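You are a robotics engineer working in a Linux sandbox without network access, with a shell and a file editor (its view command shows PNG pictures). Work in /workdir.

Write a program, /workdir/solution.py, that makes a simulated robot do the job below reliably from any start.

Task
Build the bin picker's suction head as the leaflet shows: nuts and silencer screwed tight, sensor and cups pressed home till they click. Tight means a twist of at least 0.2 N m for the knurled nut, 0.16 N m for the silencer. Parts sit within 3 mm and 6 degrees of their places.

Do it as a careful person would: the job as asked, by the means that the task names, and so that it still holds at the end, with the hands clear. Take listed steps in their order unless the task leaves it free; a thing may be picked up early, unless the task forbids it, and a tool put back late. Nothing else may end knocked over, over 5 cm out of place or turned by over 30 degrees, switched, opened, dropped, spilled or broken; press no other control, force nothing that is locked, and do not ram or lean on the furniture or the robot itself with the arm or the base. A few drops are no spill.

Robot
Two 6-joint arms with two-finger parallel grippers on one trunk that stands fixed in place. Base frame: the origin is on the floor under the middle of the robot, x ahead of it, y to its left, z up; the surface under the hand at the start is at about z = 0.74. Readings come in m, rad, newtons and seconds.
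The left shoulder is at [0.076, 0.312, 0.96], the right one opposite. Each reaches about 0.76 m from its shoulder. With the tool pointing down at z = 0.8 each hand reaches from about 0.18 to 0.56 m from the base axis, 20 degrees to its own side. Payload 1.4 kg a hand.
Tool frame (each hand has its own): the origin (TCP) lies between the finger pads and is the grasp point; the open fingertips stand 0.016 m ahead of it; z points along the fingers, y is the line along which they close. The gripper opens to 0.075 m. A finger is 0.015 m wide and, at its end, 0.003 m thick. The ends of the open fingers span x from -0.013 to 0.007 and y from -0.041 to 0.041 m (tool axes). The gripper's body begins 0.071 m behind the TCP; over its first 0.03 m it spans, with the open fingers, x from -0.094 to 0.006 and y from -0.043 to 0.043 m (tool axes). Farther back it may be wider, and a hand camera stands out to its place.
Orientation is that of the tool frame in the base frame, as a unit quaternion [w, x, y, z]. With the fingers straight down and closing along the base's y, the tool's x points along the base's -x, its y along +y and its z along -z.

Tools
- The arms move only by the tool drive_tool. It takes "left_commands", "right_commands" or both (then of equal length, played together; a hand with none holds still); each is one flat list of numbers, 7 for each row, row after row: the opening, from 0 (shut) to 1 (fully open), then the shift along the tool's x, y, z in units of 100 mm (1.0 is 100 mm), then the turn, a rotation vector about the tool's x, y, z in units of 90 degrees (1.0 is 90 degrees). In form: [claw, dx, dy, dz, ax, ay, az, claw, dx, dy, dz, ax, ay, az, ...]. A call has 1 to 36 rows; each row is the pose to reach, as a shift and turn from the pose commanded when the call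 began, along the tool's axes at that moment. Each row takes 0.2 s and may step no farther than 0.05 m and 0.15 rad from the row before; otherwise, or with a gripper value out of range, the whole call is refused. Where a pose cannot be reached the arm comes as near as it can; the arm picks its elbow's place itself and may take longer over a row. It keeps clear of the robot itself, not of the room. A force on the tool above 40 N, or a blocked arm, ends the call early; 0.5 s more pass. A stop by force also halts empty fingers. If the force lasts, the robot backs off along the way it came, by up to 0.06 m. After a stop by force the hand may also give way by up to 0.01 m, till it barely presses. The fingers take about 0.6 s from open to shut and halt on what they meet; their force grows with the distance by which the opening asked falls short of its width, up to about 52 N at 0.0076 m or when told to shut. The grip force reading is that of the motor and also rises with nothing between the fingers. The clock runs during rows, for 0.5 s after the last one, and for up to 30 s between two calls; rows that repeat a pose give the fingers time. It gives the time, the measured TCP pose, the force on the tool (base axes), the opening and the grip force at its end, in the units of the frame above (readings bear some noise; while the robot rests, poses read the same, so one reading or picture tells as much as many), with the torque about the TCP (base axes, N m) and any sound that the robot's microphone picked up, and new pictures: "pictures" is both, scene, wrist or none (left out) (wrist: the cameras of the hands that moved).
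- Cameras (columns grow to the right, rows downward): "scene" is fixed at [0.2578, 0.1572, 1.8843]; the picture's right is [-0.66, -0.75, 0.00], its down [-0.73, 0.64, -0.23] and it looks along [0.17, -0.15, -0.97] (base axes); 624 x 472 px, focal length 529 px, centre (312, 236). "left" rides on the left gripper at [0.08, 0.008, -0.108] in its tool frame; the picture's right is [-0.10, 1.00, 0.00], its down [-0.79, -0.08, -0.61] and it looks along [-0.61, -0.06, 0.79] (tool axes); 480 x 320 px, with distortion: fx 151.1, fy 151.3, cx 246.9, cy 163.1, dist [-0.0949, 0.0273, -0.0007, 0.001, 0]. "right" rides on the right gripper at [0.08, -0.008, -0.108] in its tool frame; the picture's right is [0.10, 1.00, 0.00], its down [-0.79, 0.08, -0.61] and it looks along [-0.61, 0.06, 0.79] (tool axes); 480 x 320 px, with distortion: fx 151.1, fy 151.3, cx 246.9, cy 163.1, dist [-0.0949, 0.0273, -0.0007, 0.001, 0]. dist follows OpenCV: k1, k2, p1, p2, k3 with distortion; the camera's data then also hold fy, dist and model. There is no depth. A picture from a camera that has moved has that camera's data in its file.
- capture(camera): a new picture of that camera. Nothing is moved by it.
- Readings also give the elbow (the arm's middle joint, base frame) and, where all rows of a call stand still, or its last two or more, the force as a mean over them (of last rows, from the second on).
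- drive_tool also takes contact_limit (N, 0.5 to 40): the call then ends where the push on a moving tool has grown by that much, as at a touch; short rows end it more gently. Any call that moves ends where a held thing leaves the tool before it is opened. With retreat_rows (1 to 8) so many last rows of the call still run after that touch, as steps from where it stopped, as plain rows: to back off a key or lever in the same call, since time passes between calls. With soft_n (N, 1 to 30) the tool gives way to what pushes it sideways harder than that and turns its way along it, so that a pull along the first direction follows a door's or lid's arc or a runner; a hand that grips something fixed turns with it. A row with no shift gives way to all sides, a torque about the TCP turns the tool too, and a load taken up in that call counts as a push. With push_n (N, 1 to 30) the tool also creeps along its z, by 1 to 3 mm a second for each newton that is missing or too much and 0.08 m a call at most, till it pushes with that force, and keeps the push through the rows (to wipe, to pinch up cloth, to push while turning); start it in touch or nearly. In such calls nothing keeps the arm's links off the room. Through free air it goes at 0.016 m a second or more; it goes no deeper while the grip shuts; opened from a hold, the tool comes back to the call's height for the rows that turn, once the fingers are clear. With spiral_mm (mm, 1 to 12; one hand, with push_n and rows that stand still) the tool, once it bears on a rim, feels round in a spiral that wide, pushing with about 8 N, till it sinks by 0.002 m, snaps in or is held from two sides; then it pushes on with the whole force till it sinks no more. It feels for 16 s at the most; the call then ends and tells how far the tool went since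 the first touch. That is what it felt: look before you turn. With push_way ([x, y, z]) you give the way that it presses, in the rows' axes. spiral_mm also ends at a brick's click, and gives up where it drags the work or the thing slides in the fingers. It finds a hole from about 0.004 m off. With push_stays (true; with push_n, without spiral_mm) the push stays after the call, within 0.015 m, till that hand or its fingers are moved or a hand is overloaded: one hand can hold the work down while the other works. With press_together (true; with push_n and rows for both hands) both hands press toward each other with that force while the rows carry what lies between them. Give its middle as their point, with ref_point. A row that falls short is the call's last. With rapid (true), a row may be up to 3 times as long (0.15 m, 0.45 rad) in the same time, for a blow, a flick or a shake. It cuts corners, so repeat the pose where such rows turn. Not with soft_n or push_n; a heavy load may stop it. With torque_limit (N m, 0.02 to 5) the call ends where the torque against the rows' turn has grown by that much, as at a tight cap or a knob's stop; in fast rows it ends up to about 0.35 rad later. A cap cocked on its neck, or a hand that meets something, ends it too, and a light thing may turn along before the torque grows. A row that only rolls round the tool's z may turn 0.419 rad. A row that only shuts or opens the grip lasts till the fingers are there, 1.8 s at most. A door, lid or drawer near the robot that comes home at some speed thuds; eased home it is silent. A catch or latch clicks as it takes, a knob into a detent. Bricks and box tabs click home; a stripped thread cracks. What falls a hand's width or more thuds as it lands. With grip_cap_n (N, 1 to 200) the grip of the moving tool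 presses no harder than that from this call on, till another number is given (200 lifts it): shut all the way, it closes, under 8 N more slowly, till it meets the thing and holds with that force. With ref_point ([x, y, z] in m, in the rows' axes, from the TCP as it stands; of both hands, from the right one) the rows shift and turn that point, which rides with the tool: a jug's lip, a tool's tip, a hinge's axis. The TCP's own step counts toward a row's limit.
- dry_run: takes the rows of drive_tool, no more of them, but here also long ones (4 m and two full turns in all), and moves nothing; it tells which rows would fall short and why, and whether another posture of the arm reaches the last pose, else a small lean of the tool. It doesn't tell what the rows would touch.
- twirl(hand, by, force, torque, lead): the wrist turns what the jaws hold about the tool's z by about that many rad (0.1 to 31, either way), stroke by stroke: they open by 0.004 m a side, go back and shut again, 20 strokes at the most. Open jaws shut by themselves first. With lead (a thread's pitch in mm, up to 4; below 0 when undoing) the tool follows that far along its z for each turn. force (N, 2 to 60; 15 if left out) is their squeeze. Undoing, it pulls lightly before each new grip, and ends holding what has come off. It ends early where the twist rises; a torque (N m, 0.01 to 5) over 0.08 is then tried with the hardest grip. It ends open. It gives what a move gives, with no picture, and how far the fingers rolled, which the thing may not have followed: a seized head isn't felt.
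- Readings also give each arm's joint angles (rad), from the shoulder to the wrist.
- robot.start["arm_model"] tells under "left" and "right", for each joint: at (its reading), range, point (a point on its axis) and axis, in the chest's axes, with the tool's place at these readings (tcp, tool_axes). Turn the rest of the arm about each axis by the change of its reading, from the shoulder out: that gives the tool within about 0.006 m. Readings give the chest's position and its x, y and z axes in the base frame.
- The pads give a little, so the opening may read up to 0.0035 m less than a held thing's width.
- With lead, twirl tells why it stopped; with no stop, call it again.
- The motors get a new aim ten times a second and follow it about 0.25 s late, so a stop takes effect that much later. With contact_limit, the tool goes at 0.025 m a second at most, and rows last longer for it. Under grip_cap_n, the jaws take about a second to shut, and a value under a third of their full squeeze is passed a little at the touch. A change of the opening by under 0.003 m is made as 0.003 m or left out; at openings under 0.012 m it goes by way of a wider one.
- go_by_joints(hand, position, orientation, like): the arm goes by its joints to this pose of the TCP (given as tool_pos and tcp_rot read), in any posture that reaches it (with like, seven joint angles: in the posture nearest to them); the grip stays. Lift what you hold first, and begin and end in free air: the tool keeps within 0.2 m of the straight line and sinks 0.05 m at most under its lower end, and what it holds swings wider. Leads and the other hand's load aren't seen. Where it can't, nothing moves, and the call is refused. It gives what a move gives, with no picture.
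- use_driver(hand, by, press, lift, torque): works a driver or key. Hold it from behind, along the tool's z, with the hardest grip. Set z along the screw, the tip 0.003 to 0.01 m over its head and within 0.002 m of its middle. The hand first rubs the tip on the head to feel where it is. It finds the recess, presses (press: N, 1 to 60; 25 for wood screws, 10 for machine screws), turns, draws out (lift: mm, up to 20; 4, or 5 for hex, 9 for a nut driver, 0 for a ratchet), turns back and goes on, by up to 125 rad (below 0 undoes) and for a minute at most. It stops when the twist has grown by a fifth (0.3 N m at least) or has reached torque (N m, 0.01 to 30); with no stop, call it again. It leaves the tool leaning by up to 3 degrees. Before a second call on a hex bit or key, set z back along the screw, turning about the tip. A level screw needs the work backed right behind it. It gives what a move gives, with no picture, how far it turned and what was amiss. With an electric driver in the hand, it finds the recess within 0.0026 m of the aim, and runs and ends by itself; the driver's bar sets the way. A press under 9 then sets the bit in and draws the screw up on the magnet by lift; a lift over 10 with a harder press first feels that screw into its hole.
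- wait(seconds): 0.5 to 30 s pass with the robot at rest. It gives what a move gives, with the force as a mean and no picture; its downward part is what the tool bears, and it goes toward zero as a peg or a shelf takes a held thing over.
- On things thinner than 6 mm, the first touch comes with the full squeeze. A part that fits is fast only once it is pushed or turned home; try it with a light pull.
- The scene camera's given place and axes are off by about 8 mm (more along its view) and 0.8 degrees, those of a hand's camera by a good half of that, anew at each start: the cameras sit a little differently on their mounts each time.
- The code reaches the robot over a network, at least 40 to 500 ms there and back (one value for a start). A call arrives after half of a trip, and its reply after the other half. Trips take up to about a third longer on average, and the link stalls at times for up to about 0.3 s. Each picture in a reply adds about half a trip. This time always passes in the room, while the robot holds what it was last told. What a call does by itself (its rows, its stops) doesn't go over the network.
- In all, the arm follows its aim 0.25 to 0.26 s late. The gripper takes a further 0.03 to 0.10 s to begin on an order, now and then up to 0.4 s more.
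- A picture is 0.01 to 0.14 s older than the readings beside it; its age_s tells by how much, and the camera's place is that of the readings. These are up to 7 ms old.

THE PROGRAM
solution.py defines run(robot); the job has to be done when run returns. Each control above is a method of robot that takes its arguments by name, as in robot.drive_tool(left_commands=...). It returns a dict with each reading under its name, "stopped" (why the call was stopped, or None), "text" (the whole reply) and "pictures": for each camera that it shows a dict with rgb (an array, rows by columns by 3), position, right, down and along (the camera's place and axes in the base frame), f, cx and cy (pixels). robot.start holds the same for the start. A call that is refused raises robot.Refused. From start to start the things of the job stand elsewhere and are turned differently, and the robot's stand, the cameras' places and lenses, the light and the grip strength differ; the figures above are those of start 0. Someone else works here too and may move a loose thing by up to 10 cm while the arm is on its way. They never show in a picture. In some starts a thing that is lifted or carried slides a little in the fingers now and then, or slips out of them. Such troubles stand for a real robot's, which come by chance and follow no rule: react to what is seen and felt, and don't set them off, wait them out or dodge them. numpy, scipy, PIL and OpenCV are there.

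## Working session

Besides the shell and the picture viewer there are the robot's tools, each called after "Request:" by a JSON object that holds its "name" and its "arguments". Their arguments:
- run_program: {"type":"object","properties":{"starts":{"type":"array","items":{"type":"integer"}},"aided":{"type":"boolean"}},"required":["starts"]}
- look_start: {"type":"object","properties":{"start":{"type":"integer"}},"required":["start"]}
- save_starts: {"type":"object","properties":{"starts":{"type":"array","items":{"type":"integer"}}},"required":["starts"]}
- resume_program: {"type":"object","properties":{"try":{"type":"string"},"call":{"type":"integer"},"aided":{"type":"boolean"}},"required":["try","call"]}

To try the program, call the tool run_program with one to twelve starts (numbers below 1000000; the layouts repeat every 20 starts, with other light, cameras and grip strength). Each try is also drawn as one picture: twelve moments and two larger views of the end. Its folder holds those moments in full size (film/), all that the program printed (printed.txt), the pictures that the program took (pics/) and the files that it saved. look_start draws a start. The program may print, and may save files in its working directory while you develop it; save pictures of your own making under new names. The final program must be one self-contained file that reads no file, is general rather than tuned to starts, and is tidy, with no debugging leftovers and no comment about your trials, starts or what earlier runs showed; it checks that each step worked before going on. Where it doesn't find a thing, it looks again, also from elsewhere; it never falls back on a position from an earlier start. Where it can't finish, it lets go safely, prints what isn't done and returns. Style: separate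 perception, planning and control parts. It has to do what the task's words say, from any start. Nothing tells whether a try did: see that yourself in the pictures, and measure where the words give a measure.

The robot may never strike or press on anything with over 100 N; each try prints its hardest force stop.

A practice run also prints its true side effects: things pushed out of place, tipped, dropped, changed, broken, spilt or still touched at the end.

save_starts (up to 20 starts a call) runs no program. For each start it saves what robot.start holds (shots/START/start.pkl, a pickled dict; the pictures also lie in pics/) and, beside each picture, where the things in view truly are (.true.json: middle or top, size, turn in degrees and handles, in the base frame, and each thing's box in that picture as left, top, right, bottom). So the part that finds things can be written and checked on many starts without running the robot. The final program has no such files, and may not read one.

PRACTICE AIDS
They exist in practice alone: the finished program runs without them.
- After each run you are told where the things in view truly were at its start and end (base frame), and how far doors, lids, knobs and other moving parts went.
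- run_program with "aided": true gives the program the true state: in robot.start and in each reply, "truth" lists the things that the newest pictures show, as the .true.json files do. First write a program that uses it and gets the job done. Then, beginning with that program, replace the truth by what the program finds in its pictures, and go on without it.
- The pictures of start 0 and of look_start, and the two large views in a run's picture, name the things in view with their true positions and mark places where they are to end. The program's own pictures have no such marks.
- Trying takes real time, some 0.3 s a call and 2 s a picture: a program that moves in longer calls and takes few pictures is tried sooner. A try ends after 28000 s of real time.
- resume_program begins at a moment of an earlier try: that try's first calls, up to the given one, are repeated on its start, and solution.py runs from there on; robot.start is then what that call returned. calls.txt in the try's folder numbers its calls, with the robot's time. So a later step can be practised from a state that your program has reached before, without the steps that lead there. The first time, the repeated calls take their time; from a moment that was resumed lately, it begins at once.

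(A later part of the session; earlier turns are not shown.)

```bash
cd /workdir && wc -l src/* && cat src/g_job.py
```

```text
   106 src/a_geometry.py
   258 src/b_models.py
   305 src/c_tracking.py
   285 src/d_bench.py
   309 src/e_planning.py
   128 src/f_control.py
   586 src/g_job.py
  1977 total
# ======================================================================================
# The job
# ======================================================================================

class Part:
    """How a kind of thing is held and fitted.

    The jaws pinch it at a height over its foot, where it has a width, with a squeeze under which it may give.
    Its foot meets the hole or pin at the height mouth on the manifold, is led in by depth and ends at the
    height seat. A screwed thing is tight at the twist (N m).
    """

    def __init__(self, pinch, width, squeeze, weight, mouth=None, depth=None, seat=None, finish=None, twist=0.0, give=0.0):
        self.pinch, self.width, self.squeeze, self.weight, self.give = pinch, width, squeeze, weight, give
        self.mouth, self.depth, self.seat, self.finish, self.twist = mouth, depth, seat, finish, twist

    def fills(self, opening):
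        return -4.2 - self.give < opening - self.width < 1.8


PARTS = {
    'nozzle': Part(36, 13, 200, 0.3, PORT_TOP, 6, DECK - 16, 'drop'),
    'filter': Part(24, 18, 25, 0.0, DECK, 5, DECK - 16, 'drop'),
    'gasket': Part(-1, 19, 200, 0.5, STUD_TOP, 19, DECK, 'drop'),
    'plate': Part(22.5, 49, 200, 2.5, STUD_TOP, 26, DECK + 4, 'drop'),
    'nut': Part(13, 28, 200, 0.2, STUD_TOP, 2, DECK + 20, 'screw', 0.2),
    'silencer': Part(31, 32, 200, 0.2, PORT_TOP, 1.2, DECK, 'screw', 0.16),
    'sensor': Part(40, 18, 200, 0.3, DECK, 5, DECK - 16, 'press'),
    'small cup': Part(32, 27, 25, 0.0, DECK + 34, 5, DECK + 24, 'press', give=11),
    'large cup': Part(32, 36, 25, 0.0, DECK + 34, 5, DECK + 24, 'press', give=14),
}
PITCH = 1.25
LEAFLET = [('nozzle', PORT), *[('filter', y) for y in POCKETS[::-1]], ('gasket', 0), ('plate', 0),
           *[('nut', y) for y in STUDS[::-1]], ('silencer', PORT), ('sensor', SOCKET),
           ('small cup', -20), ('small cup', 20), ('large cup', -60), ('large cup', 60)]
# Where a thing is tried in turn, along the hand's heading and across it, from where its hole should be.
PECKS = ((0, 0), (0, 0), (1.3, 0), (-1.3, 0), (2.6, 0), (-2.6, 0), (0.6, 1.1), (-0.6, -1.1), (-0.6, 1.1), (0.6, -1.1),
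         (3.9, 0), (-3.9, 0), (2, 1.1), (-2, -1.1), (-2, 1.1), (2, -1.1))
# Places to look from with the left hand (the right one mirrors them): x, y, and heading, lean and roll in degrees.
STATIONS = ((435, 100, -20, 18), (450, 320, 0, 18))
MORE_STATIONS = ((685, 210, -8, 40, 75), (545, 160, -25, 30), (340, 140, -20, 0), (400, 440, 20, 15))


class Way:
    """A plan for one hand to move a thing: how it is held, the cost, the grasp, and the lean and headings at the far end."""

    def __init__(self, hand, part, cost, grasp, lean=None, headings=None):
        self.hand, self.part, self.cost, self.grasp, self.lean, self.headings = hand, part, cost, grasp, lean, headings

    @property
    def heading(self):
        return None if self.headings is None else np.mean(self.headings)


class Job:
    EASY = 9.0      # the cost up to which a plan is taken without weighing others
    HARD = 120.0    # the cost beyond which it is not tried

    def __init__(self, robot):
        self.robot = robot
        self.hands = [Hand(robot, 'left'), Hand(robot, 'right')]
        self.bench = Bench()
        self.to_do = list(LEAFLET)

    def on_manifold(self, y, z):
        return self.bench.one('manifold').T @ pose((0, y, z))

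    def other_hand(self, hand):
        return self.hands[hand is self.hands[0]]

    def hand_near(self, place):
        return min(self.hands, key=lambda hand: norm(hand.arm.base - place))

    # ---- moving ----------------------------------------------------------------------

    def station(self, hand, x, y, heading, lean, roll=0):
        side = np.sign(hand.arm.base[1])
        axes = tool_axes(side * heading * DEG, lean * DEG) @ rot(UP * side * roll * DEG)
        return within_reach(hand.arm, pose((x, side * y, TABLE + 210), axes))

    def park(self, hand):
        goal = self.station(hand, 340, 420, 10, 15)
        if norm(hand.true[:3, 3] - goal[:3, 3]) > 50:
            self.move(hand, goal, picture=False)

    def move(self, hand, goal, opening=None, picture=True):
        """Up, over the things and down to the goal."""
        points = hand_points(opening or hand.width, hand.load, hand.grip)
        start = within_reach(hand.arm, shifted(hand.true, UP * 16 * (hand.true[2, 3] < TABLE + 150)), 0.03)
        way = route(hand.arm, start, goal, points, self.bench.others(hand.load))
        legs = [Leg(T, opening=opening, step=25 if hand.load else 45) for T in way[:-1]]
        hand.travel([Leg(start, step=8), *legs, Leg(goal, opening=opening, step=20, rest=1)], picture)

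    def go(self, hand, goal, opening=None):
        self.park(self.other_hand(hand))
        self.move(hand, goal, opening)

    def settle(self, hand, goal, look, within, tries):
        """Moves to the goal (a function, as looks refine it) till the camera shows the hand there."""
        for _ in range(tries):
            hand.travel([Leg(goal(), step=6, rest=1)], picture=True)
            look()
            off = difference(hand.true, goal())
            if norm(off[:2]) < within[0] and abs(off[2]) < within[1] and norm(off[3:]) < 1.2 * DEG:
                return

    # ---- looking ---------------------------------------------------------------------

    def survey(self):
        """Calibrates both hand cameras and maps the bench."""
        views, pictures = {}, {}
        for hand in self.hands:
            self.move(hand, self.station(hand, 340, 420, 10, 15), Hand.FULL)
            hand.gain = table_gain([hand.view((0,) * 6)])
            pictures[hand] = [hand.picture]
            hand.mount = fit_mount(pictures[hand], hand.mount, hand.width, hand.gain)
        for stations in (STATIONS, MORE_STATIONS):
            for hand in self.hands:
                for station in stations:
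                    self.go(hand, self.station(hand, *station))
                    views[hand.view((8, 8, 8, 0.05, 0.05, 0.05))] = hand
                    pictures[hand].append(hand.picture)
                hand.mount = fit_mount(pictures[hand], hand.mount, hand.width, hand.gain)
            placed = self.bench.survey(list(views))
            if self.bench.mapped():
                break
        else:
            raise Trouble('the manifold, the rack and the tray are not all to be seen')
        for view in placed:
            views[view].seen_at(view)
        self.search()

    def search(self, place=None):
        """Looks from one station after another, first over the place, till nothing is missing."""
        stations = [(hand, self.station(hand, *station)) for station in (*MORE_STATIONS[:1], *STATIONS, *MORE_STATIONS[1:])
                    for hand in self.hands]
        if place is not None:
            hand = self.hand_near(place)
            stations.sort(key=lambda pair: norm(pair[1][:3, 3] - place))
            for rank, swing in ((0, 0), (2, 50), (3, -50)):
                heading = hand.arm.bearing(place) + swing * DEG
                over = pose(np.r_[place[:2], TABLE + 170] - rot(UP * heading)[:, 0] * 40, tool_axes(heading, 20 * DEG))
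                stations.insert(rank, (hand, within_reach(hand.arm, over)))
        for _ in range(2):
            views = []
            for hand, T in stations:
                if self.bench.missing():
                    self.go(hand, T, Hand.FULL)
                    if self.bench.look(hand):
                        views = views[-2:] + [self.bench.last_view]
                        self.bench.seek(views)
            if not self.bench.missing():
                return
            self.bench.suspect_fall(place)
        raise Trouble(f"the {' and the '.join(self.bench.missing())} cannot be found")

    def lose(self, thing, why):
        self.bench.things.remove(thing)
        self.bench.misses.append(thing)
        raise Lost(f'the {thing.kind} {why}', thing.place)

    def sight(self, hand, thing, doubt):
        """Locates a resting thing afresh. Returns how well it showed; one that is hidden is taken on trust."""
        if self.bench.hides(hand, thing):
            return float(bool(self.bench.look(hand)))
        floor = thing.place[2]
        shown = self.bench.look(hand, {thing: (doubt, doubt, 0.8, 0, 0, doubt * (0.006 * thing.long + 0.06 * thing.fallen))}).get(thing, 0)
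        thing.T = shifted(thing.T, UP * (floor - thing.place[2]))
        return shown

    def look_with_load(self, hand):
        """Locates the hand, and its load, which may have slid in the fingers."""
        self.bench.look(hand)
        doubt = (2, 0.3, 2, 0.02, 0.04, 0.02) if hand.load.long else (0.2, 0.2, 1.5, 0, 0.005, 0)
        shown, grip = self.bench.inspect_load(hand, doubt)
        for slide in (3, 6, 9, -3) if shown < 0.8 else ():
            other = self.bench.inspect_load(hand, doubt, slide)
            if other[0] > shown + 0.05:
                shown, grip = other
        if shown < 0.3:
            other = self.bench.inspect_load(hand, (3, 0.5, 6, 0.02, 0.15, 0.02), reaches=(12, 8, 5, 3, 2, 1.5))
            if other[0] > 0.65:
                shown, grip = other
        if shown > 0.3:
            hand.grip = grip
            hand.put(hand.true)
        return shown

    # ---- choosing a way --------------------------------------------------------------

    def plan_way(self, hand, thing, foot, screwed=False):
        part, obstacles = PARTS[thing.kind], self.bench.others(thing)
        if thing.long:
            obstacles = [other for other in obstacles if other.kind != 'filter']
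            return Way(hand, part, *plan_long_transfer(hand.arm, thing, foot, UP * part.pinch, part.width + 16, obstacles))
        source, target = thing.place + UP * part.pinch, foot[:3, 3] + UP * part.pinch
        if screwed:
            return Way(hand, part, *plan_screwing(hand.arm, source, target, part.width + 13, obstacles))
        return Way(hand, part, *plan_transfer(hand.arm, source, target, (part.width + 13, part.width + 8), obstacles))

    def plan_way_up(self, hand, thing):
        """A way to take a fallen thing about its middle, or a cup by its bellows."""
        part = PARTS[thing.kind]
        level = 24 if thing.kind in CUPS else thing.height / 2
        over_floor = thing.radius if thing.axis[2] > -0.9 else thing.height - level
        place = carry(thing.T, (0, 0, level)) + UP * max(LOWEST_PINCH - over_floor, 0)
        cost, grasp = plan_tipping_grasp(hand.arm, thing, place, (part.width + 13, thing.height + 13), self.bench.others(thing))
        width = thing.height + 1 if abs(grasp[:3, 1] @ thing.axis) > 0.7 else part.width
        return Way(hand, Part(level, width, part.squeeze, part.weight, give=part.give + 2), cost, grasp)

    def best_way(self, thing, foot, screwed=False):
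        return min((self.plan_way(hand, thing, foot, screwed) for hand in self.hands), key=lambda way: way.cost)

    def free_spot(self, thing):
        """A clear place on the table that both hands reach."""
        def cost(spot):
            crowding = sum(max(90 - span_to(other, spot), 0) for other in self.bench.others(thing))
            return norm(spot[:2] - (400, 0)) + 4 * crowding
        return pose(min((np.array([x, y, TABLE]) for x in range(340, 470, 15) for y in range(-150, 151, 15)), key=cost))

    # ---- taking and leaving ----------------------------------------------------------

    def approach(self, way, thing):
        """Brings the open jaws round the thing."""
        if way.cost > self.HARD:
            self.lose(thing, 'is out of reach')
        hand, relative = way.hand, inverse(thing.T) @ way.grasp
        self.go(hand, shifted(way.grasp, UP * 30), way.part.width + (16 if thing.long else 13))
        shown = 0 if thing.long else self.sight(hand, thing, 1.2)
        if shown < 0.5:
            shown = self.sight(hand, thing, 4)
        if self.bench.rests_otherwise(hand, thing, shown):
            raise Trouble(f'the {thing.kind} rests otherwise than it seemed')
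        if shown < (0.3 if thing.fallen else 0.35):
            self.lose(thing, 'is not where it was')
        if thing.long and self.bench.lies_farther_along(thing, [self.bench.last_view]):
            raise Trouble(f'the {thing.kind} lies farther along than it seemed')
        self.settle(hand, lambda: thing.T @ relative, lambda: self.sight(hand, thing, 0.6), (1.7, 1.8), 4)

    def pick(self, way, thing):
        hand, part = way.hand, way.part
        self.approach(way, thing)
        hand.follow([Leg(opening=0, rest=3)], picture=True, grip_cap_n=part.squeeze)
        shown = self.sight(hand, thing, 2 if thing.long else 0.5)
        if not part.fills(hand.width):
            if shown < 0.5 or hand.width < 6 or self.bench.hides(hand, thing):
                self.lose(thing, 'is not between the jaws')
            raise Trouble(f'the jaws closed to {hand.width:.0f} mm on the {thing.kind}')
        grip = inverse(hand.true) @ thing.T
        pinch, axis = carry(grip, (0, 0, part.pinch)), grip[:3, 2]
        squared = axis * ([0, 1, 0] if abs(axis[1]) > 0.7 else [1, 0, 1])
        hand.hold(thing, twisted(grip, np.r_[0, -pinch[1], 0, np.cross(axis, squared)], pinch), part.weight)
        thing.rest = thing.T

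    def holding_at(self, hand, foot, heading=None):
        """The tool's pose that puts the load's foot at a pose; a round load may be turned to the heading."""
        T = foot @ inverse(hand.grip)
        return T if heading is None else turned(T, wrap(heading - yaw_of(T)), foot[:3, 3])

    def release(self, hand, room):
        """Eases off, opens the jaws and lifts the hand clear."""
        width = max(hand.width, PARTS[hand.load.kind].width - 1.5) if hand.load else hand.width
        hand.let_go()
        hand.follow([Leg(hand.true, step=15, rest=1), Leg(opening=width + room, rest=2),
                     Leg(shifted(hand.true, UP * 28), step=10, rest=1)], picture=True)

    def set_down(self, hand, foot, heading):
        thing = hand.load
        self.go(hand, self.holding_at(hand, shifted(foot, UP * 20), heading))
        self.look_with_load(hand)
        self.settle(hand, lambda: self.holding_at(hand, shifted(foot, UP * 6), heading), lambda: self.look_with_load(hand), (3, 3), 2)
        hand.follow([Leg(self.holding_at(hand, foot, heading), -UP, step=2.5, rest=1)])
        self.leave_at(hand, foot, 16 if thing.long else 20)

    def leave_at(self, hand, foot, room):
        thing = hand.load
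        thing.T = foot
        self.release(hand, room)
        if self.sight(hand, thing, 4) < 0.3:
            self.lose(thing, 'does not stand where it was set down')

    def lay_down(self, hand):
        """Puts a fallen load on the table with the hand leaning back till the load stands, or lies ready for that."""
        thing, axis = hand.load, hand.grip[:3, 2]
< truncated lines 293-294 >
...er_hand(hand).arm, thing.place, axis, lean, hand.width + 14,
                                          self.bench.others(thing))
        sunk = -self.bench.clearance(Thing(thing.kind, pinching(spot, heading, lean) @ hand.grip, True))
        place = spot + UP * max(sunk, LOWEST_PINCH)
        sweep = [Leg(pinching(place + UP * 38, heading, part)) for part in np.linspace(LEAN_FORWARD, lean, 7)]
        self.go(hand, sweep[0].goal)
        self.bench.look(hand)
        hand.travel([*sweep[1:], Leg(pinching(place + UP * 10, heading, lean), step=6, rest=1)])
        hand.follow([Leg(pinching(place, heading, lean), -2 * UP, step=2.5, rest=1)])
        self.release(hand, 14)
        self.bench.let_settle(thing)
        hand.travel([*sweep[::-1], Leg(rest=1)], picture=True)
        self.bench.rests_otherwise(hand, thing, self.sight(hand, thing, 4))

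    def stand_up(self, thing):
        for _ in range(4):
            if thing.kind in REVERSIBLE and thing.axis[0] > 0:
                thing.T = thing.T @ pose((0, 0, thing.height), rot([np.pi, 0, 0]))
            way = min((self.plan_way_up(hand, thing) for hand in self.hands), key=lambda way: way.cost)
            self.pick(way, thing)
            self.lay_down(way.hand)
            if not thing.fallen:
                return
        raise Trouble(f'the {thing.kind} does not stand up')

    def draw_out(self, thing, heading, foot):
        """Reaches over the manifold, looking on the way down, and slides the thing along the table to the foot."""
        def plan():
            return Way(hand, part, *plan_reach_over(hand.arm, thing.place + UP * part.pinch, heading, opening, obstacles))

        def above(height):
            return within_reach(hand.arm, shifted(plan().grasp, UP * height), 0.08)

        hand, part = self.hand_near(thing.place), PARTS[thing.kind]
        opening, obstacles = part.width + 13, self.bench.others(thing)
        self.go(hand, above(95), opening)
        self.bench.look(hand)
        self.settle(hand, lambda: above(65), lambda: self.bench.look(hand), (4, 4), 2)
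        self.pick(plan(), thing)
        hand.follow([Leg(shifted(hand.true, foot[:3, 3] + UP - thing.place), step=5, rest=1)], picture=True)
        self.bench.look(hand)
        self.leave_at(hand, pose(np.r_[thing.place[:2], TABLE]), 10)

    def clear_behind(self):
        """Brings out what stands behind the manifold, before more parts on it bar the way."""
        manifold = self.bench.one('manifold').T
        across = manifold if manifold[0, 0] > 0 else turned(manifold, np.pi, manifold[:3, 3])
        for thing in [thing for thing in self.bench.things if not (thing.long or thing.fitted or thing.fallen)]:
            x, y, _ = carry(inverse(across), thing.place)
            if x > 25 and abs(y) < 192:
                spot = self.free_spot(thing)
                way = self.best_way(thing, spot)
                if way.cost < self.EASY:
                    self.pick(way, thing)
                    self.set_down(way.hand, spot, way.heading)
                elif x < 75:
                    self.draw_out(thing, yaw_of(across), across @ pose((x, np.copysign(205, y), 0)))

    def fetch(self, thing, foot, screwed):
        """Takes the thing with a hand that can bring it to the foot; the other hand may first move it nearer."""
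        if thing.fallen:
            self.stand_up(thing)
        way = self.best_way(thing, foot, screwed)
        if way.cost > self.EASY and not thing.long:
            spot = self.free_spot(thing)
            first, start = self.best_way(thing, spot), thing.T
            thing.T = spot
            second, thing.T = self.best_way(thing, foot, screwed), start
            if max(first.cost, second.cost) < way.cost - 3:
                self.pick(first, thing)
                self.set_down(first.hand, spot, first.heading)
                way = self.best_way(thing, foot, screwed)
        self.pick(way, thing)
        return way

    # ---- fitting ---------------------------------------------------------------------

    def enter(self, hand, mouth, heading, wanted):
        """Brings the load's foot depth below the mouth (a pose) of its hole or pin, pecking till it finds it."""
        def at(height):
            return self.holding_at(hand, shifted(mouth, UP * height + aside), heading)

        def sunk():
            self.look_with_load(hand)
            return mouth[2, 3] - hand.load.place[2]

        aside, push = np.zeros(3), -UP * (2 if hand.load.long else 2.5)
        self.go(hand, at(20))
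        self.look_with_load(hand)
        for along, across in PECKS:
            aside = rot(UP * yaw_of(hand.true)) @ (along, across, 0)
            self.settle(hand, lambda: at(6), lambda: self.look_with_load(hand), (1.05, 4), 4)
            hand.follow([Leg(at(-1), step=2.5), Leg(at(-2), push, step=4, rest=1)], picture=True)
            reached, depth = sunk(), min(wanted, 10)
            if min(1.2, depth / 2) < reached < depth - 1:
                hand.follow([Leg(at(-depth), push, step=4, rest=1)], picture=True)
                reached = sunk()
            if reached > min(depth - 1, 7):
                return
            hand.follow([Leg(shifted(hand.true, UP * 14), step=6)])
        raise Trouble(f'the {hand.load.kind} does not go in')

    def lower(self, hand, mouth, depth):
        """Lowers a long load along its pins, no farther than leaves the fingers room to open."""
        def at(depth):
            return self.holding_at(hand, shifted(mouth, -UP * depth))

        points, others = np.r_[gripper_points(hand.width), gripper_points(hand.width + 14)], self.bench.others(hand.load)
        while gaps(carry(at(depth), points), near(others, mouth[:3, 3], 100)).min() < 7:
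            depth -= 0.5
        self.settle(hand, lambda: at(depth), lambda: self.look_with_load(hand), (4, 1.8), 3)
        if hand.load.place[2] > mouth[2, 3] - depth + 6:
            raise Trouble(f'the {hand.load.kind} does not slide down its pins')

    def press_home(self, hand, seat, heading):
        """Gives the held thing short pushes, each firmer than the last, till it clicks."""
        clicks, T = hand.clicks, self.holding_at(hand, seat, heading)
        push = 0.15 * rot(UP * yaw_of(T))[:, 0] - UP
        for force in (20, 23, 26, 29):
            ease_off = Leg(T, 2 * push, step=25, rest=1)
            try:
                hand.follow([Leg(T, 3 * push, step=8), Leg(T, force * push, step=25, rest=1), ease_off], picture=True)
            except Stopped:
                hand.follow([ease_off], picture=True)
            self.bench.look(hand)
            if hand.clicks > clicks:
                return
        raise Trouble(f'the {hand.load.kind} does not click home')

    def start_thread(self, way, seat):
        """Gives the held thing, which stands on its thread, a first turn, from which on it counts as fitted."""
        hand, thing = way.hand, way.hand.load
        place = np.r_[seat[:2, 3], carry(hand.true, PINCH)[2]]
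        hand.follow(turning(place, way.lean, way.heading, way.headings[1], -UP * 2.5), picture=True, grip_cap_n=35)
        self.bench.look(hand)
        hand.let_go()
        thing.T, thing.fitted = pose(np.r_[seat[:2, 3], thing.place[2]]), True

    def screw_down(self, way, thing, seat):
        """Turns the thing between the jaws stroke by stroke till it is tight."""
        hand, part, (first, last) = way.hand, way.part, way.headings
        place = seat[:3, 3] + UP * (part.pinch + 1)

        def go_back(heading, look):
            hand.follow([Leg(hand.true), Leg(opening=part.width + 11, rest=1),
                         *turning(place, way.lean, yaw_of(hand.true), heading)], picture=look)
            if look:
                self.bench.look(hand, {thing: (0, 0, 3, 0, 0, 0)})

        drags = []
        for stroke in range(45):
            go_back(first, stroke % 4 == 0)
            # Fingers that turn on round a seated thing roll off it, so near the seat they turn in pieces.
            pieces = 1 if thing.place[2] > seat[2, 3] + 2.2 else int(np.ceil((first - last) / (15 * DEG)))
            headings, legs = np.linspace(first, last, pieces + 1), [Leg(opening=0, rest=3)]
            for start, end in zip(headings, headings[1:]):
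                hand.follow(legs + turning(place, way.lean, start, end, -UP * 2 * (stroke < 5)), grip_cap_n=35)
                if not part.fills(hand.width):
                    self.lose(thing, 'has come off its thread')
                thing.T = shifted(thing.T, -UP * min(PITCH * (start - end) / (2 * np.pi), thing.place[2] - seat[2, 3]))
                legs, drags = [], drags + [hand.moment[2]]
                drag = max(np.median(drags), 0) if len(drags) > 2 else 0.05
                if hand.moment[2] > drag + 0.12:
                    go_back(way.heading + 20 * DEG, True)
                    if self.tighten(way, place, drag, part):
                        return
                    break
        raise Trouble(f'the {thing.kind} does not get tight')

    def tighten(self, way, place, drag, part):
        """Turns on in small steps with the hardest grip. Returns whether the twist beyond the drag is enough."""
        hand, wanted, twists, headings = way.hand, part.twist, [], way.heading + np.arange(20, -21, -4) * DEG
        hand.follow([Leg(opening=0, rest=3)], grip_cap_n=200)
        for start, end in zip(headings, headings[1:]):
            hand.follow(turning(place, way.lean, start, end))
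            twists.append(hand.moment[2] - drag)
            if twists[-1] > wanted + 0.15 or (len(twists) > 2 and min(twists[-3:]) > wanted + 0.05):
                return part.fills(hand.width)
        return False

    def check_seat(self, hand, thing, seat):
        """Makes sure from the picture that the thing which the hand has just left sits at its seat."""
        doubt = (0.6, 0.6, 3, 0.01, 0.01, 0.005) if thing.long else (0.4, 0.4, 3, 0, 0, 0)
        shown = []
        for rise in (0, 35):
            if rise:
                hand.follow([Leg(within_reach(hand.arm, shifted(hand.true, UP * rise)), step=20, rest=1)], picture=True)
            thing.T = seat
            shown.append(self.bench.look(hand, {thing: doubt}).get(thing, 0) > 0.4)
            if shown[-1] and thing.place[2] < seat[2, 3] + 2.2:
                thing.T, thing.fitted = pose(np.r_[thing.place[:2], seat[2, 3]], rot(UP * yaw_of(thing.T))), True
                return
        if all(shown) and PARTS[thing.kind].finish != 'press':
            raise Trouble(f'the {thing.kind} stands too high')
        if not thing.fitted:
            self.lose(thing, 'does not sit in its place')
        thing.T = seat

    def choose(self, kind, y):
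        """The thing for a place: the one that is there already, else the one that lies on the same side."""
        there = near(self.bench.all(kind), self.on_manifold(y, DECK)[:3, 3], 8)
        places = sorted(place for other, place in self.to_do if other == kind)
        loose = sorted((thing for thing in self.bench.all(kind) if not thing.fitted), key=lambda thing: thing.place[1])
        return there[0] if there else loose[places.index(y)]

    def fit_part(self, kind, y):
        part, thing = PARTS[kind], self.choose(kind, y)
        seat, mouth = self.on_manifold(y, part.seat), self.on_manifold(y, part.mouth)
        if thing.fitted and part.finish != 'screw':
            return
        if thing.fitted:
            way = self.best_way(thing, seat, True)
            self.approach(way, thing)
        else:
            way = self.fetch(thing, shifted(mouth, -UP * (part.depth + 1)) if part.finish == 'drop' else seat, part.finish == 'screw')
            self.enter(way.hand, mouth, way.heading, part.depth)
        hand, clicks = way.hand, way.hand.clicks
        if thing.long:
            self.lower(hand, mouth, part.depth)
        elif part.finish == 'press':
            self.press_home(hand, seat, way.heading)
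            thing.fitted = True
        elif part.finish == 'screw':
            if not thing.fitted:
                self.start_thread(way, seat)
            self.screw_down(way, thing, seat)
        self.release(hand, 14 if thing.long else 10)
        if part.finish == 'press' and hand.clicks <= clicks:
            self.lose(thing, 'has popped off again')
        self.check_seat(hand, thing, seat)

    # ---- the whole -------------------------------------------------------------------

    def free(self, hand):
        """Sets down what the hand holds. Returns the place over which it has let a thing slip, if it has."""
        thing = hand.load
        if hand.emptied:
            self.bench.things.remove(thing)
            self.bench.dropped[thing.kind] = thing.place
            hand.let_go()
            return thing.place
        if thing and not thing.fitted:
            hand.travel([Leg(within_reach(hand.arm, shifted(hand.true, UP * 25), 0.03), step=6, rest=1)])
            if thing.fallen:
                self.lay_down(hand)
            elif thing.long:
                self.set_down(hand, thing.rest, None)
            else:
                self.set_down(hand, self.free_spot(thing), yaw_of(hand.true))
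        elif thing or hand.opening == 0:
            self.release(hand, 12)
        return None

    def recover(self, place=None):
        """Frees the hands and finds again what has gone astray."""
        for hand in self.hands:
            slipped = self.free(hand)
            place = place if slipped is None else slipped
        self.search(place)

    def build(self):
        setbacks, place = 0, None
        while self.to_do:
            try:
                if not self.bench.mapped():
                    self.survey()
                elif setbacks:
                    self.recover(place)
                self.clear_behind()
                self.fit_part(*self.to_do[0])
                self.to_do.pop(0)
                setbacks = 0
            except (Trouble, self.robot.Refused) as trouble:
                setbacks, place = setbacks + 1, getattr(trouble, 'place', None)
                if setbacks > 12:
                    raise
                print(f'Trying again, as {trouble}.')
            for hand in self.hands:
                hand.arm.shunned = hand.arm.shunned + [hand.true] if setbacks > 1 else []

    def withdraw(self):
        """Lets go of whatever is still held and takes the hands clear."""
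        for hand in self.hands:
            for step in (self.free, self.free, self.park, self.park):
                try:
                    step(hand)
                except (Trouble, self.robot.Refused) as trouble:
                    print(f'While withdrawing, {trouble}.')


def run(robot):
    job = Job(robot)
    try:
        job.build()
    except Exception as error:
        print(f'Stopped, as {error}.')
    job.withdraw()
    if job.to_do:
        print('Not done:', ', '.join(f'{kind} at {y} mm along the manifold' for kind, y in job.to_do))
    else:
        print('The suction head is built.')
```

```bash
cd /workdir/dev && export OMP_NUM_THREADS=1 OPENBLAS_NUM_THREADS=1 && python3 replay.py 053_start184 3 1.0 None 76 79 80 82 84 87 2>&1 | tail -5; sed -n 76,92p ../runs/053_start184/calls.txt | cut -c1-260
```

```text
Traceback (most recent call last):
  File "/workdir/dev/replay.py", line 51, in <module>
    show(Run(sys.argv[1]),[abs(int(a)) for a in sys.argv[5:]],int(sys.argv[2]),int(sys.argv[3]),eval(sys.argv[4]),not sys.argv[5].startswith('-'))
                                                                               ~~~^^^^^^^^^^^^^
ValueError: invalid literal for int() with base 10: '1.0'
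76 236.9 s drive_tool
77 240.2 s drive_tool
78 243.4 s drive_tool
79 250.8 s drive_tool
80 252.7 s drive_tool
81 253.9 s drive_tool
82 258.4 s drive_tool
83 260.2 s drive_tool
84 264.9 s drive_tool
85 266.2 s drive_tool
86 270.0 s drive_tool
87 274.2 s drive_tool
88 276.3 s drive_tool
89 277.4 s drive_tool
90 279.1 s drive_tool
91 282.6 s drive_tool
92 284.4 s drive_tool
```

```bash
cd /workdir && cat src/e_planning.py src/f_control.py
```

```text
# ======================================================================================
# Planning: what an arm can reach, and with which attitude the hand is clear of the things
# ======================================================================================

class Arm:
    """The arm's kinematics in its working posture (elbow up)."""
    SHOULDER, UPPER, FORE, BEND, WRIST = 20.0, 263.8, 252.2, 0.2402, 74.0
    WRIST_IN_TOOL = np.array([-44.0, 0.0, -166.3])
    CORNERS = np.array([(0, 0, 0), (80, 0, -108), (-94, 0, -85)])   # of the hand: fingers, camera, back of the body
    TRUNK_FRONT, TRUNK_TOP = 205.0, 900.0                           # they keep ahead of the one while below the other
    STIFFNESS = np.array([75, 72, 70, 13, 10, 10]) * 1000.0     # N mm per rad
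    FRICTION = np.array([2.2, 8, 6, 5, 3.5, 2]) / 1000          # rad by which each joint trails its aim

    def __init__(self, start, side):
        self.base = (np.array(start['chest position']) + np.array(start['arm_model'][side]['point'][0]) * [1, 1, 0]) * 1000
        self.drift = Drift(self)
        self.span = 513.0       # the farthest from the shoulder that the knuckle may go
        self.shunned = []       # poses of the tool at which the present step keeps failing

    def solve(self, T):
        """The joints' axes, a point on each, and the least angle by which they keep off their limits and the trunk."""
        wrist, finger = carry(T, self.WRIST_IN_TOOL), T[:3, 2]
        out = (wrist - self.base) * [1, 1, 0]
        out /= norm(out)
        side = np.cross(UP, out)
        forward = np.cross(finger, side)
        forward /= norm(forward)
        shoulder = self.base + self.SHOULDER * out
        knuckle = wrist + self.WRIST * np.cross(forward, side)
        r, z = (knuckle - shoulder) @ out, knuckle[2] - shoulder[2]
        cosine = (r * r + z * z - self.UPPER ** 2 - self.FORE ** 2) / (2 * self.UPPER * self.FORE)
        fold = np.arccos(np.clip(cosine, -1, 1))
        lift = np.arctan2(r, z) - np.arctan2(self.FORE * np.sin(fold), self.UPPER + self.FORE * np.cos(fold))
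        elbow = shoulder + self.UPPER * (np.sin(lift) * out + np.cos(lift) * UP)
        pitch = np.pi - np.arctan2(forward[2], forward @ out) - lift - fold - self.BEND
        roll = np.arctan2(T[:3, 1] @ forward, -T[:3, 0] @ forward)
        stretch = (self.span - np.hypot(r, z)) / 65
        x, _, height = carry(T, self.CORNERS).T
        room = (x - self.TRUNK_FRONT + np.maximum(height - self.TRUNK_TOP, 0)).min() / 50
        margin = min(stretch, room, 2.7 - fold, 1.536 - abs(pitch), 2.06 - abs(roll), 2.05 - lift, 1.5 + lift)
        return (np.array([UP, side, side, side, forward, finger]),
                np.array([self.base, shoulder, elbow, knuckle, wrist, wrist]), margin)

    def margin(self, T):
        return self.solve(twisted(T, -self.drift.trend(T)))[2]

    def azimuth(self, T):
        x, y, _ = carry(T, self.WRIST_IN_TOOL) - self.base
        return np.arctan2(y, x)

    def bearing(self, place):
        return np.arctan2(place[1] - self.base[1], place[0] - self.base[0])

    def jacobian(self, T):
        axes, points, _ = self.solve(T)
        return np.r_[np.cross(axes, T[:3, 3] - points).T, axes.T]

    def aim_for(self, T, before, force, point):
        """The aim that brings the soft joints from before to T and makes them exert the force at the point."""
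        axes, points, _ = self.solve(T)
        motion = np.linalg.lstsq(self.jacobian(T), difference(T, before), rcond=None)[0]
        angles = (self.FRICTION * np.tanh(motion / self.FRICTION)
                  + (np.cross(point - points, force) * axes).sum(1) / self.STIFFNESS)
        for axis, pivot, angle in zip(axes[::-1], points[::-1], angles[::-1]):
            T = twisted(T, np.r_[0, 0, 0, axis * angle], pivot)
        return T


class Drift:
    """Learns, from the camera, how far the hand truly lies from where the motors read it.

    A Gaussian process: offsets of the joints, the tool and the bench, sag under the arm's weight and the
    first joint's play, plus what nearby poses and recent looks have in common.
    """
    PLAY = 0.0045
    SPREAD = np.r_[[0.02] * 3, [0.035] * 3, [3.0] * 3, [0.03] * 3, [0.015] * 3, 0.001, [4.0] * 3]
    UNIT = np.r_[[1.0] * 3, [0.004] * 3]

    def __init__(self, arm):
        self.arm, self.looks, self.weights, self.causes = arm, [], np.zeros(0), np.zeros(len(self.SPREAD))

    def describe(self, T, lag):
        _, points, _ = self.arm.solve(T)
        J, frame = self.arm.jacobian(T), np.kron(np.eye(2), T[:3, :3])
        lever = np.linalg.norm((carry(T, (-30, 0, -110)) - points[1:4])[:, :2], axis=1) / 400
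        features = np.c_[J, frame, J[:, 1:4] * lever, J[:, 0] * lag / self.PLAY * 2, np.eye(6, 3)]
        features = features * self.SPREAD / self.UNIT[:, None]
        return features, np.r_[T[:3, 3], carry(T, (0, 0, -150)), carry(T, (80, 0, 0))], J[:, 0] * lag

    @staticmethod
    def covariance(a, b, looks_apart):
        common = 1.5 ** 2 * np.exp(-0.5 * (norm(a[1] - b[1]) / 150) ** 2)
        common += 0.8 ** 2 * np.exp(-norm(a[1] - b[1]) / 60 - looks_apart / 3)
        return a[0] @ b[0].T + common * np.eye(6)

    def learn(self, read, lag, true):
        at = self.describe(read, lag)
        self.looks = self.looks[-39:] + [(at, (difference(true, read) - at[2]) / self.UNIT)]
        K = np.block([[self.covariance(a, b, abs(i - j)) for j, (b, _) in enumerate(self.looks)]
                      for i, (a, _) in enumerate(self.looks)])
        self.weights = np.linalg.solve(K + 0.02 * np.eye(len(K)), np.concatenate([seen for _, seen in self.looks]))
        self.causes = np.vstack([at[0] for at, _ in self.looks]).T @ self.weights

    def trend(self, read):
        """The offset, roughly and quickly."""
        return self.describe(read, 0)[0] @ self.causes * self.UNIT

    def offset(self, read, lag):
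        at = self.describe(read, lag)
        if not self.looks:
            return at[2]
        k = np.hstack([self.covariance(at, b, len(self.looks) - 1 - j) for j, (b, _) in enumerate(self.looks)])
        return at[2] + k @ self.weights * self.UNIT


def gaps(points, things):
    """How near the points come to the table and to each solid of the things (negative inside)."""
    found = [points[:, 2].min() - TABLE]
    for thing in things:
        local = carry(inverse(thing.T), points)
        found += [(local @ shape.planes[:, :3].T + shape.planes[:, 3]).max(1).min()
                  for shape in thing.shapes if shape.planes is not None]
    return np.array(found)


def span_to(thing, place):
    """How far the place is from the thing's middle line, seen from above."""
    x, y, _ = (place - thing.place) @ rot(UP * yaw_of(thing.T))
    return np.hypot(x, max(abs(y) - HALF_LENGTHS.get(thing.kind, 0), 0))


def near(things, place, radius):
    return [thing for thing in things if span_to(thing, place) < radius]


PINCH = np.array([1.0, 0.0, 11.0])


def pinching(place, heading, lean):
    """The tool's pose with the middle of the fingertips' pads at the place."""
    axes = tool_axes(heading, lean)
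    return pose(place - axes @ PINCH, axes)


def swing(place, lean, start, end):
    """The tool's poses on its way round the vertical through the place, from one heading to another."""
    n = max(int(np.ceil(abs(end - start) / 0.135)), 1)
    return [pinching(place, heading, lean) for heading in np.linspace(start, end, n + 1)[1:]]


def awkwardness(arm, T, points, obstacles, rise=30):
    """A cost for the hand working at T: near the joints' limits, the obstacles or a shunned pose it is high."""
    margin = min(arm.margin(T), arm.margin(shifted(T, UP * rise)))
    if margin < 0.1:
        return np.inf
    gap = gaps(carry(T, points), obstacles)
    offs = [difference(T, other) for other in arm.shunned]
    failures = sum(norm(off[:2]) < 25 and abs(off[2]) < 60 and norm(off[3:]) < 14 * DEG for off in offs)
    return (40 * max(0.45 - margin, 0) ** 2 + 0.1 * np.sum(np.maximum(6 - gap, 0) ** 2)
            + 20 * np.sum(np.maximum(1 - gap, 0)) + 3 * failures)


def best_heading(arm, place, lean, opening, obstacles):
    """The cost and the tool's pose of the best way to pinch at the place with this lean."""
    points, obstacles, options = gripper_points(opening), near(obstacles, place, 150), []
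    for swing in np.arange(-90, 91, 10) * DEG:
        T = pinching(place, arm.bearing(place) + swing, lean)
        options.append((awkwardness(arm, T, points, obstacles) + 1.5 * swing ** 2, T))
    return min(options, key=lambda option: option[0])


def plan_transfer(arm, source, target, openings, obstacles):
    """The cost, the tool's pose for taking a round thing, and the lean and heading for leaving it upright."""
    options = []
    for lean in np.arange(15, 55, 3) * DEG:
        (a, A), (b, B) = (best_heading(arm, place, lean, opening, obstacles)
                          for place, opening in zip((source, target), openings))
        options.append((a + b + 4 * lean ** 2, A, lean, [yaw_of(B)]))
    return min(options, key=lambda option: option[0])


def plan_reach_over(arm, place, heading, opening, obstacles):
    """The cost and the tool's pose for pinching close behind an obstacle, at full stretch and with the pads' near edges."""
    points, obstacles, options = gripper_points(opening), near(obstacles, place, 150), []
    for lean in np.arange(10, 31) * DEG:
        for beyond in range(10):
            T = pinching(place + rot(UP * heading)[:, 0] * beyond, heading, lean)
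            tight = max(1 - gaps(carry(T, points), obstacles).min(), 0)
            options.append((beyond + 10 * tight ** 2 + 100 * max(0.17 - arm.margin(T), 0), T))
    return min(options, key=lambda option: option[0])


def plan_strokes(arm, place, lean, opening, obstacles):
    """The cost, and the first and last heading, of clockwise strokes about the vertical through the place."""
    points, obstacles = gripper_points(opening), near(obstacles, place, 150)
    headings = arm.bearing(place) + np.arange(70, -71, -10) * DEG
    costs = [awkwardness(arm, pinching(place, heading, lean), points, obstacles) for heading in headings]
    return min((max(costs[i:i + n + 1]) + 25 / n + 0.02 * abs(i + n / 2 - 7), headings[i], headings[i + n])
               for n in range(3, 11) for i in range(len(headings) - n))


def plan_screwing(arm, source, target, opening, obstacles):
    """The cost, the tool's pose for taking a round thing, and the lean and headings for screwing it down."""
    options = []
    for lean in np.arange(18, 49, 3) * DEG:
        (a, grasp), (b, *headings) = (plan(arm, place, lean, opening, obstacles)
                                      for plan, place in ((best_heading, source), (plan_strokes, target)))
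        options.append((a + b + 4 * lean ** 2, grasp, lean, headings))
    return min(options, key=lambda option: option[0])


def plan_long_transfer(arm, thing, target, spot, opening, obstacles):
    """The cost and the tool's pose for pinching a long thing lengthwise, with the fingertips' corners at a spot on it."""
    options, points = [], gripper_points(opening)
    for lean in np.arange(20, 61, 2.5) * DEG:
        axes = tool_axes(0, lean)
        relative = pose(spot - axes @ (FINGER_FRONT, 0, 16), axes)
        cost = sum(awkwardness(arm, T @ relative, points, near(obstacles, T[:3, 3], 250), 45) for T in (thing.T, target))
        options.append((cost + 2 * lean ** 2, thing.T @ relative))
    return min(options, key=lambda option: option[0])


LEAN_FORWARD, LEAN_BACK = 48 * DEG, -36 * DEG     # the most that the hand can lean close over the table
LOWEST_PINCH = 9.5                                # the height at which the fingertips then just clear it


def plan_tipping(axis):
    """The cost and the lean for laying down a thing whose axis points so in the tool frame.

    It is stood on its foot if it can be, else laid flat, with its foot ahead if it can be.
    """
    options = []
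    for lean in np.linspace(LEAN_BACK, LEAN_FORWARD, 29):
        x, _, z = tool_axes(0, lean) @ axis
        options.append((20 * np.arccos(min(z, 1)) if z > np.cos(15 * DEG) else 12 + 20 * abs(z) + 3 * x - lean / 2, lean))
    return min(options)


def plan_tipping_grasp(arm, thing, place, openings, obstacles):
    """The cost and the tool's pose for taking a fallen thing by its sides or, with the second opening, by its ends."""
    points, obstacles, options = [gripper_points(opening) for opening in openings], near(obstacles, place, 200), []
    x, y, z = thing.axis
    headings = ([(heading, False, 0) for heading in np.arange(-120, 121, 10) * DEG] if z < -0.9 else
                [(np.arctan2(y, x) + (turn + skew) * DEG, turn % 180 > 0, skew) for turn in (0, 90, 180, 270) for skew in (0, -15, 15)])
    for heading, endwise, skew in headings:
        for lean in np.arange(LEAN_FORWARD, 10 * DEG, -6 * DEG):
            T = pinching(place, heading, lean)
            cost = plan_tipping(T[:3, :3].T @ rot(UP * skew * DEG) @ thing.axis)[0] + 3 * endwise + abs(skew) / 6 - 2 * np.cos(heading)
            options.append((cost + awkwardness(arm, T, points[endwise], obstacles), T))
    return min(options, key=lambda option: option[0])


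def plan_tipping_spot(arm, other_arm, place, axis, lean, opening, obstacles):
    """A clear spot near the place, and a heading at which the hand can lean both ways over it with its wrist off the manifold.

    A thing that is laid flat there (its axis is given in the tool frame) can be taken again with its foot ahead.
    """
    def cost(arm, heading, lean):
        T = pinching(spot + UP * 12, heading, lean)
        cramped = sum(max(125 - span_to(thing, carry(T, arm.WRIST_IN_TOOL)), 0) for thing in obstacles if thing.kind == 'manifold')
        return min(awkwardness(arm, T, points, around), 200) + cramped - 1.5 * np.cos(heading)

    points, side, options = gripper_points(opening), np.sign(arm.base[1]), []
    for spot in (np.array([x, side * y, TABLE]) for x in range(315, 406, 30) for y in range(0, 251, 25)):
        around, crowding = near(obstacles, spot, 200), sum(max(70 - span_to(thing, spot), 0) for thing in obstacles)
        for heading in arm.bearing(spot) + np.arange(-85, 86, 10) * DEG:
            x, y, z = tool_axes(heading, lean) @ axis
            again = min(20, *(cost(taker, np.arctan2(-y, -x), LEAN_FORWARD) for taker in (arm, other_arm))) if z < 0.9 else 0
            options.append((cost(arm, heading, LEAN_FORWARD) + cost(arm, heading, lean) + again + crowding + norm(spot - place) / 200,
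                            spot, heading))
    return min(options, key=lambda option: option[0])[1:]


def within_reach(arm, T, margin=0.2):
    """T, or the nearest pose that the arm reaches toward the shoulder or away from the trunk, if need be in an easier attitude."""
    back = (arm.base - T[:3, 3]) * [1, 1, 0]
    ease = rotvec(tool_axes(arm.bearing(T[:3, 3]), 20 * DEG) @ T[:3, :3].T)
    for twist in (np.r_[200 * back / norm(back), 0, 0, 0], np.r_[160, 0, 0, 0, 0, 0], np.r_[60 * back / norm(back), ease]):
        for part in np.arange(40) / 40:
            trial = twisted(T, part * twist)
            if arm.margin(trial) > margin:
                return trial
    return T


def route(arm, start, goal, points, obstacles, room=18):
    """Poses that lead up from the start, over the obstacles and down to the goal."""
    way = [start] + between(start, goal, 25, 0.2)
    height = max(start[2, 3], goal[2, 3])
    if norm(difference(goal, start)[:2]) > 60:
        height = max(height, TABLE + 55 - (points @ start[2, :3]).min())
    while height < 1000 and any(
            gaps(carry(shifted(T, UP * (height - T[2, 3])), points), near(obstacles, T[:3, 3], 220)).min() < room for T in way):
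        height += 8
    over = [within_reach(arm, shifted(T, UP * (height - T[2, 3]))) for T in [start] + between(start, goal, 90, 0.28)]
    return over + [goal]


def hand_points(opening, load=None, grip=None):
    """Points on the hand and on the underside of its load, in the tool frame."""
    points = gripper_points(opening)
    if load is None:
        return points
    half = HALF_LENGTHS.get(load.kind)
    foot = ([(x, y, 0) for x in (-28, 0, 28) for y in np.linspace(-half, half, 17)] if half
            else np.r_[circle(8)[0] * 15, [(0, 0, 0)]])
    return np.r_[points, carry(grip, foot)]


# ======================================================================================
# Control: one hand, where it truly is, and how it moves
# ======================================================================================

class Leg:
    """A stretch of a move: to a true pose (None stays), pressing with a force, with the jaws at an opening."""

    def __init__(self, goal=None, force=None, opening=None, step=45, turn=0.14, rest=0):
        self.goal, self.force, self.opening = goal, force, opening
        self.step, self.turn, self.rest = step, turn, rest


def turning(place, lean, start, end, force=None):
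    """The legs that take the pinching fingers round the vertical through the place, from one heading to another."""
    return [Leg(T, force, turn=0.149) for T in swing(place, lean, start, end)] + [Leg(rest=1)]


class Hand:
    FULL = 75.0     # the jaws' widest opening
    SAG = 9.0       # how far the hand comes to rest below the pose that the robot holds as commanded

    def __init__(self, robot, side):
        self.robot, self.side = robot, side
        self.arm = Arm(robot.start, side)
        self.drift = self.arm.drift
        self.lag = 0.0                      # of the first joint's link behind its motor
        self.load, self.grip = None, None   # the held thing and its pose in the tool frame
        self.weight, self.held_width = 0.0, 0.0
        self.clicks = 0                     # things heard snapping home, less those heard popping off
        self.take(robot.start)
        self.aim, self.opening = self.read, self.width
        self.aim_checks = 0
        self.mount = inverse(self.read) @ picture_pose(self.picture)
        self.gain = 1.0

    def take(self, reply, way=None):
        w, x, y, z = reply[self.side + '_tcp_rot']
        self.read = pose(np.array(reply[self.side + '_tool_pos']) * 1000, Rotation.from_quat([x, y, z, w]).as_matrix())
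        if way is not None:
            self.lag = self.lag_after([*way, self.read])
        self.reply, self.picture = reply, reply.get('pictures', {}).get(self.side)
        self.width = reply[self.side + '_width'] * 1000
        self.force = np.array(reply.get(self.side + '_mean force', reply[self.side + '_wrist_force']))
        self.moment = np.array(reply[self.side + '_moment'])
        heard = str(reply.get('heard'))
        self.clicks += ('snap' in heard or 'click' in heard) - ('pop' in heard)
        self.put(twisted(self.read, self.drift.offset(self.read, self.lag)))

    def put(self, true):
        self.true = true
        if self.load:
            self.load.T = true @ self.grip

    def hold(self, thing, grip, weight):
        self.load, self.grip, self.weight, self.held_width = thing, grip, weight, self.width

    def let_go(self):
        self.load, self.weight = None, 0.0

    @property
    def emptied(self):
        return self.load is not None and self.width < 0.55 * self.held_width

    def lag_after(self, readings):
        lag = self.lag
        for step in np.diff([self.arm.azimuth(T) for T in readings]):
            lag = np.clip(lag - step, -Drift.PLAY / 2, Drift.PLAY / 2)
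        return lag

    def reading_for(self, goal, way=()):
        """What the motors will read when the hand truly is at the goal."""
        wanted = twisted(goal, difference(self.read, self.true))
        for _ in range(2):
            lag = self.lag_after([self.read, *way, wanted])
            wanted = twisted(wanted, difference(goal, twisted(wanted, self.drift.offset(wanted, lag))))
        return wanted

    def follow(self, legs, picture=False, **options):
        """Runs the legs in one go. Returns the reading that the last leg should end with."""
        aims, openings, way = [self.aim], [self.opening], [self.read]
        for leg in legs:
            wanted = way[-1] if leg.goal is None else self.reading_for(leg.goal, way[1:])
            point = carry(wanted @ self.grip, (0, 0, 0)) if self.load else carry(wanted, PINCH)
            aim = aims[-1] if leg.goal is None and leg.force is None else self.arm.aim_for(
                wanted, way[-1], UP * self.weight + (0 if leg.force is None else np.array(leg.force)), point)
            rows = between(aims[-1], aim, leg.step, leg.turn) + [aim] * leg.rest
            aims, way = aims + rows, way + [wanted]
            openings += [openings[-1] if leg.opening is None else leg.opening] * len(rows)
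        for first in range(1, len(aims), 36):
            rows, last = [], min(first + 36, len(aims))
            for T, opening in zip(aims[first:last], openings[first:last]):
                step = inverse(self.aim) @ T
                rows += [np.clip(opening / self.FULL, 0, 1), *(step[:3, 3] / 100), *(rotvec(step[:3, :3]) / (90 * DEG))]
            reply = self.robot.drive_tool(**{self.side + '_commands': [float(x) for x in rows]},
                                          pictures='wrist' if picture and last == len(aims) else 'none', **options)
            self.aim, self.opening = aims[last - 1], openings[last - 1]
            self.take(reply, way[:-1])
            short = 'out of reach' in reply['text']
            if short or reply['stopped']:
                self.aim, self.aim_checks = shifted(self.read, -UP * self.SAG * bool(reply['stopped'])), 0
                self.arm.span -= 4 * (short and "robot's body" not in reply['text'])
                raise Stopped(f"the {self.side} arm was stopped: {reply['stopped'] or 'out of reach'}")
            if self.emptied:
                raise Trouble(f'the {self.load.kind} has left the {self.side} hand')
        return way[-1]

    def travel(self, legs, picture=False):
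        """Follows legs that end in free air, where the reading shows how well the aim is known."""
        wanted = self.follow(legs, picture)
        self.aim_checks += 1
        self.aim = twisted(self.aim, difference(self.read, wanted) * max(1 / (self.aim_checks + 0.3), 0.25))

    def view(self, doubt):
        """The newest picture, with the gripper and its load as what hides things in it."""
        riders = [(gripper_solids(self.width), inverse(self.mount))]
        if self.load:
            riders.append((self.load.shapes, inverse(self.mount) @ self.grip))
        view = View(self.picture, self.true @ self.mount, doubt, self.true[:3, 3], self.gain, riders)
        view.reading = self.read, self.lag
        return view

    def seen_at(self, view):
        """Learns from one of its views whose pose has been fitted."""
        true = view.T @ inverse(self.mount)
        self.drift.learn(*view.reading, true)
        self.put(true if view.picture is self.picture else twisted(self.read, self.drift.offset(self.read, self.lag)))
```

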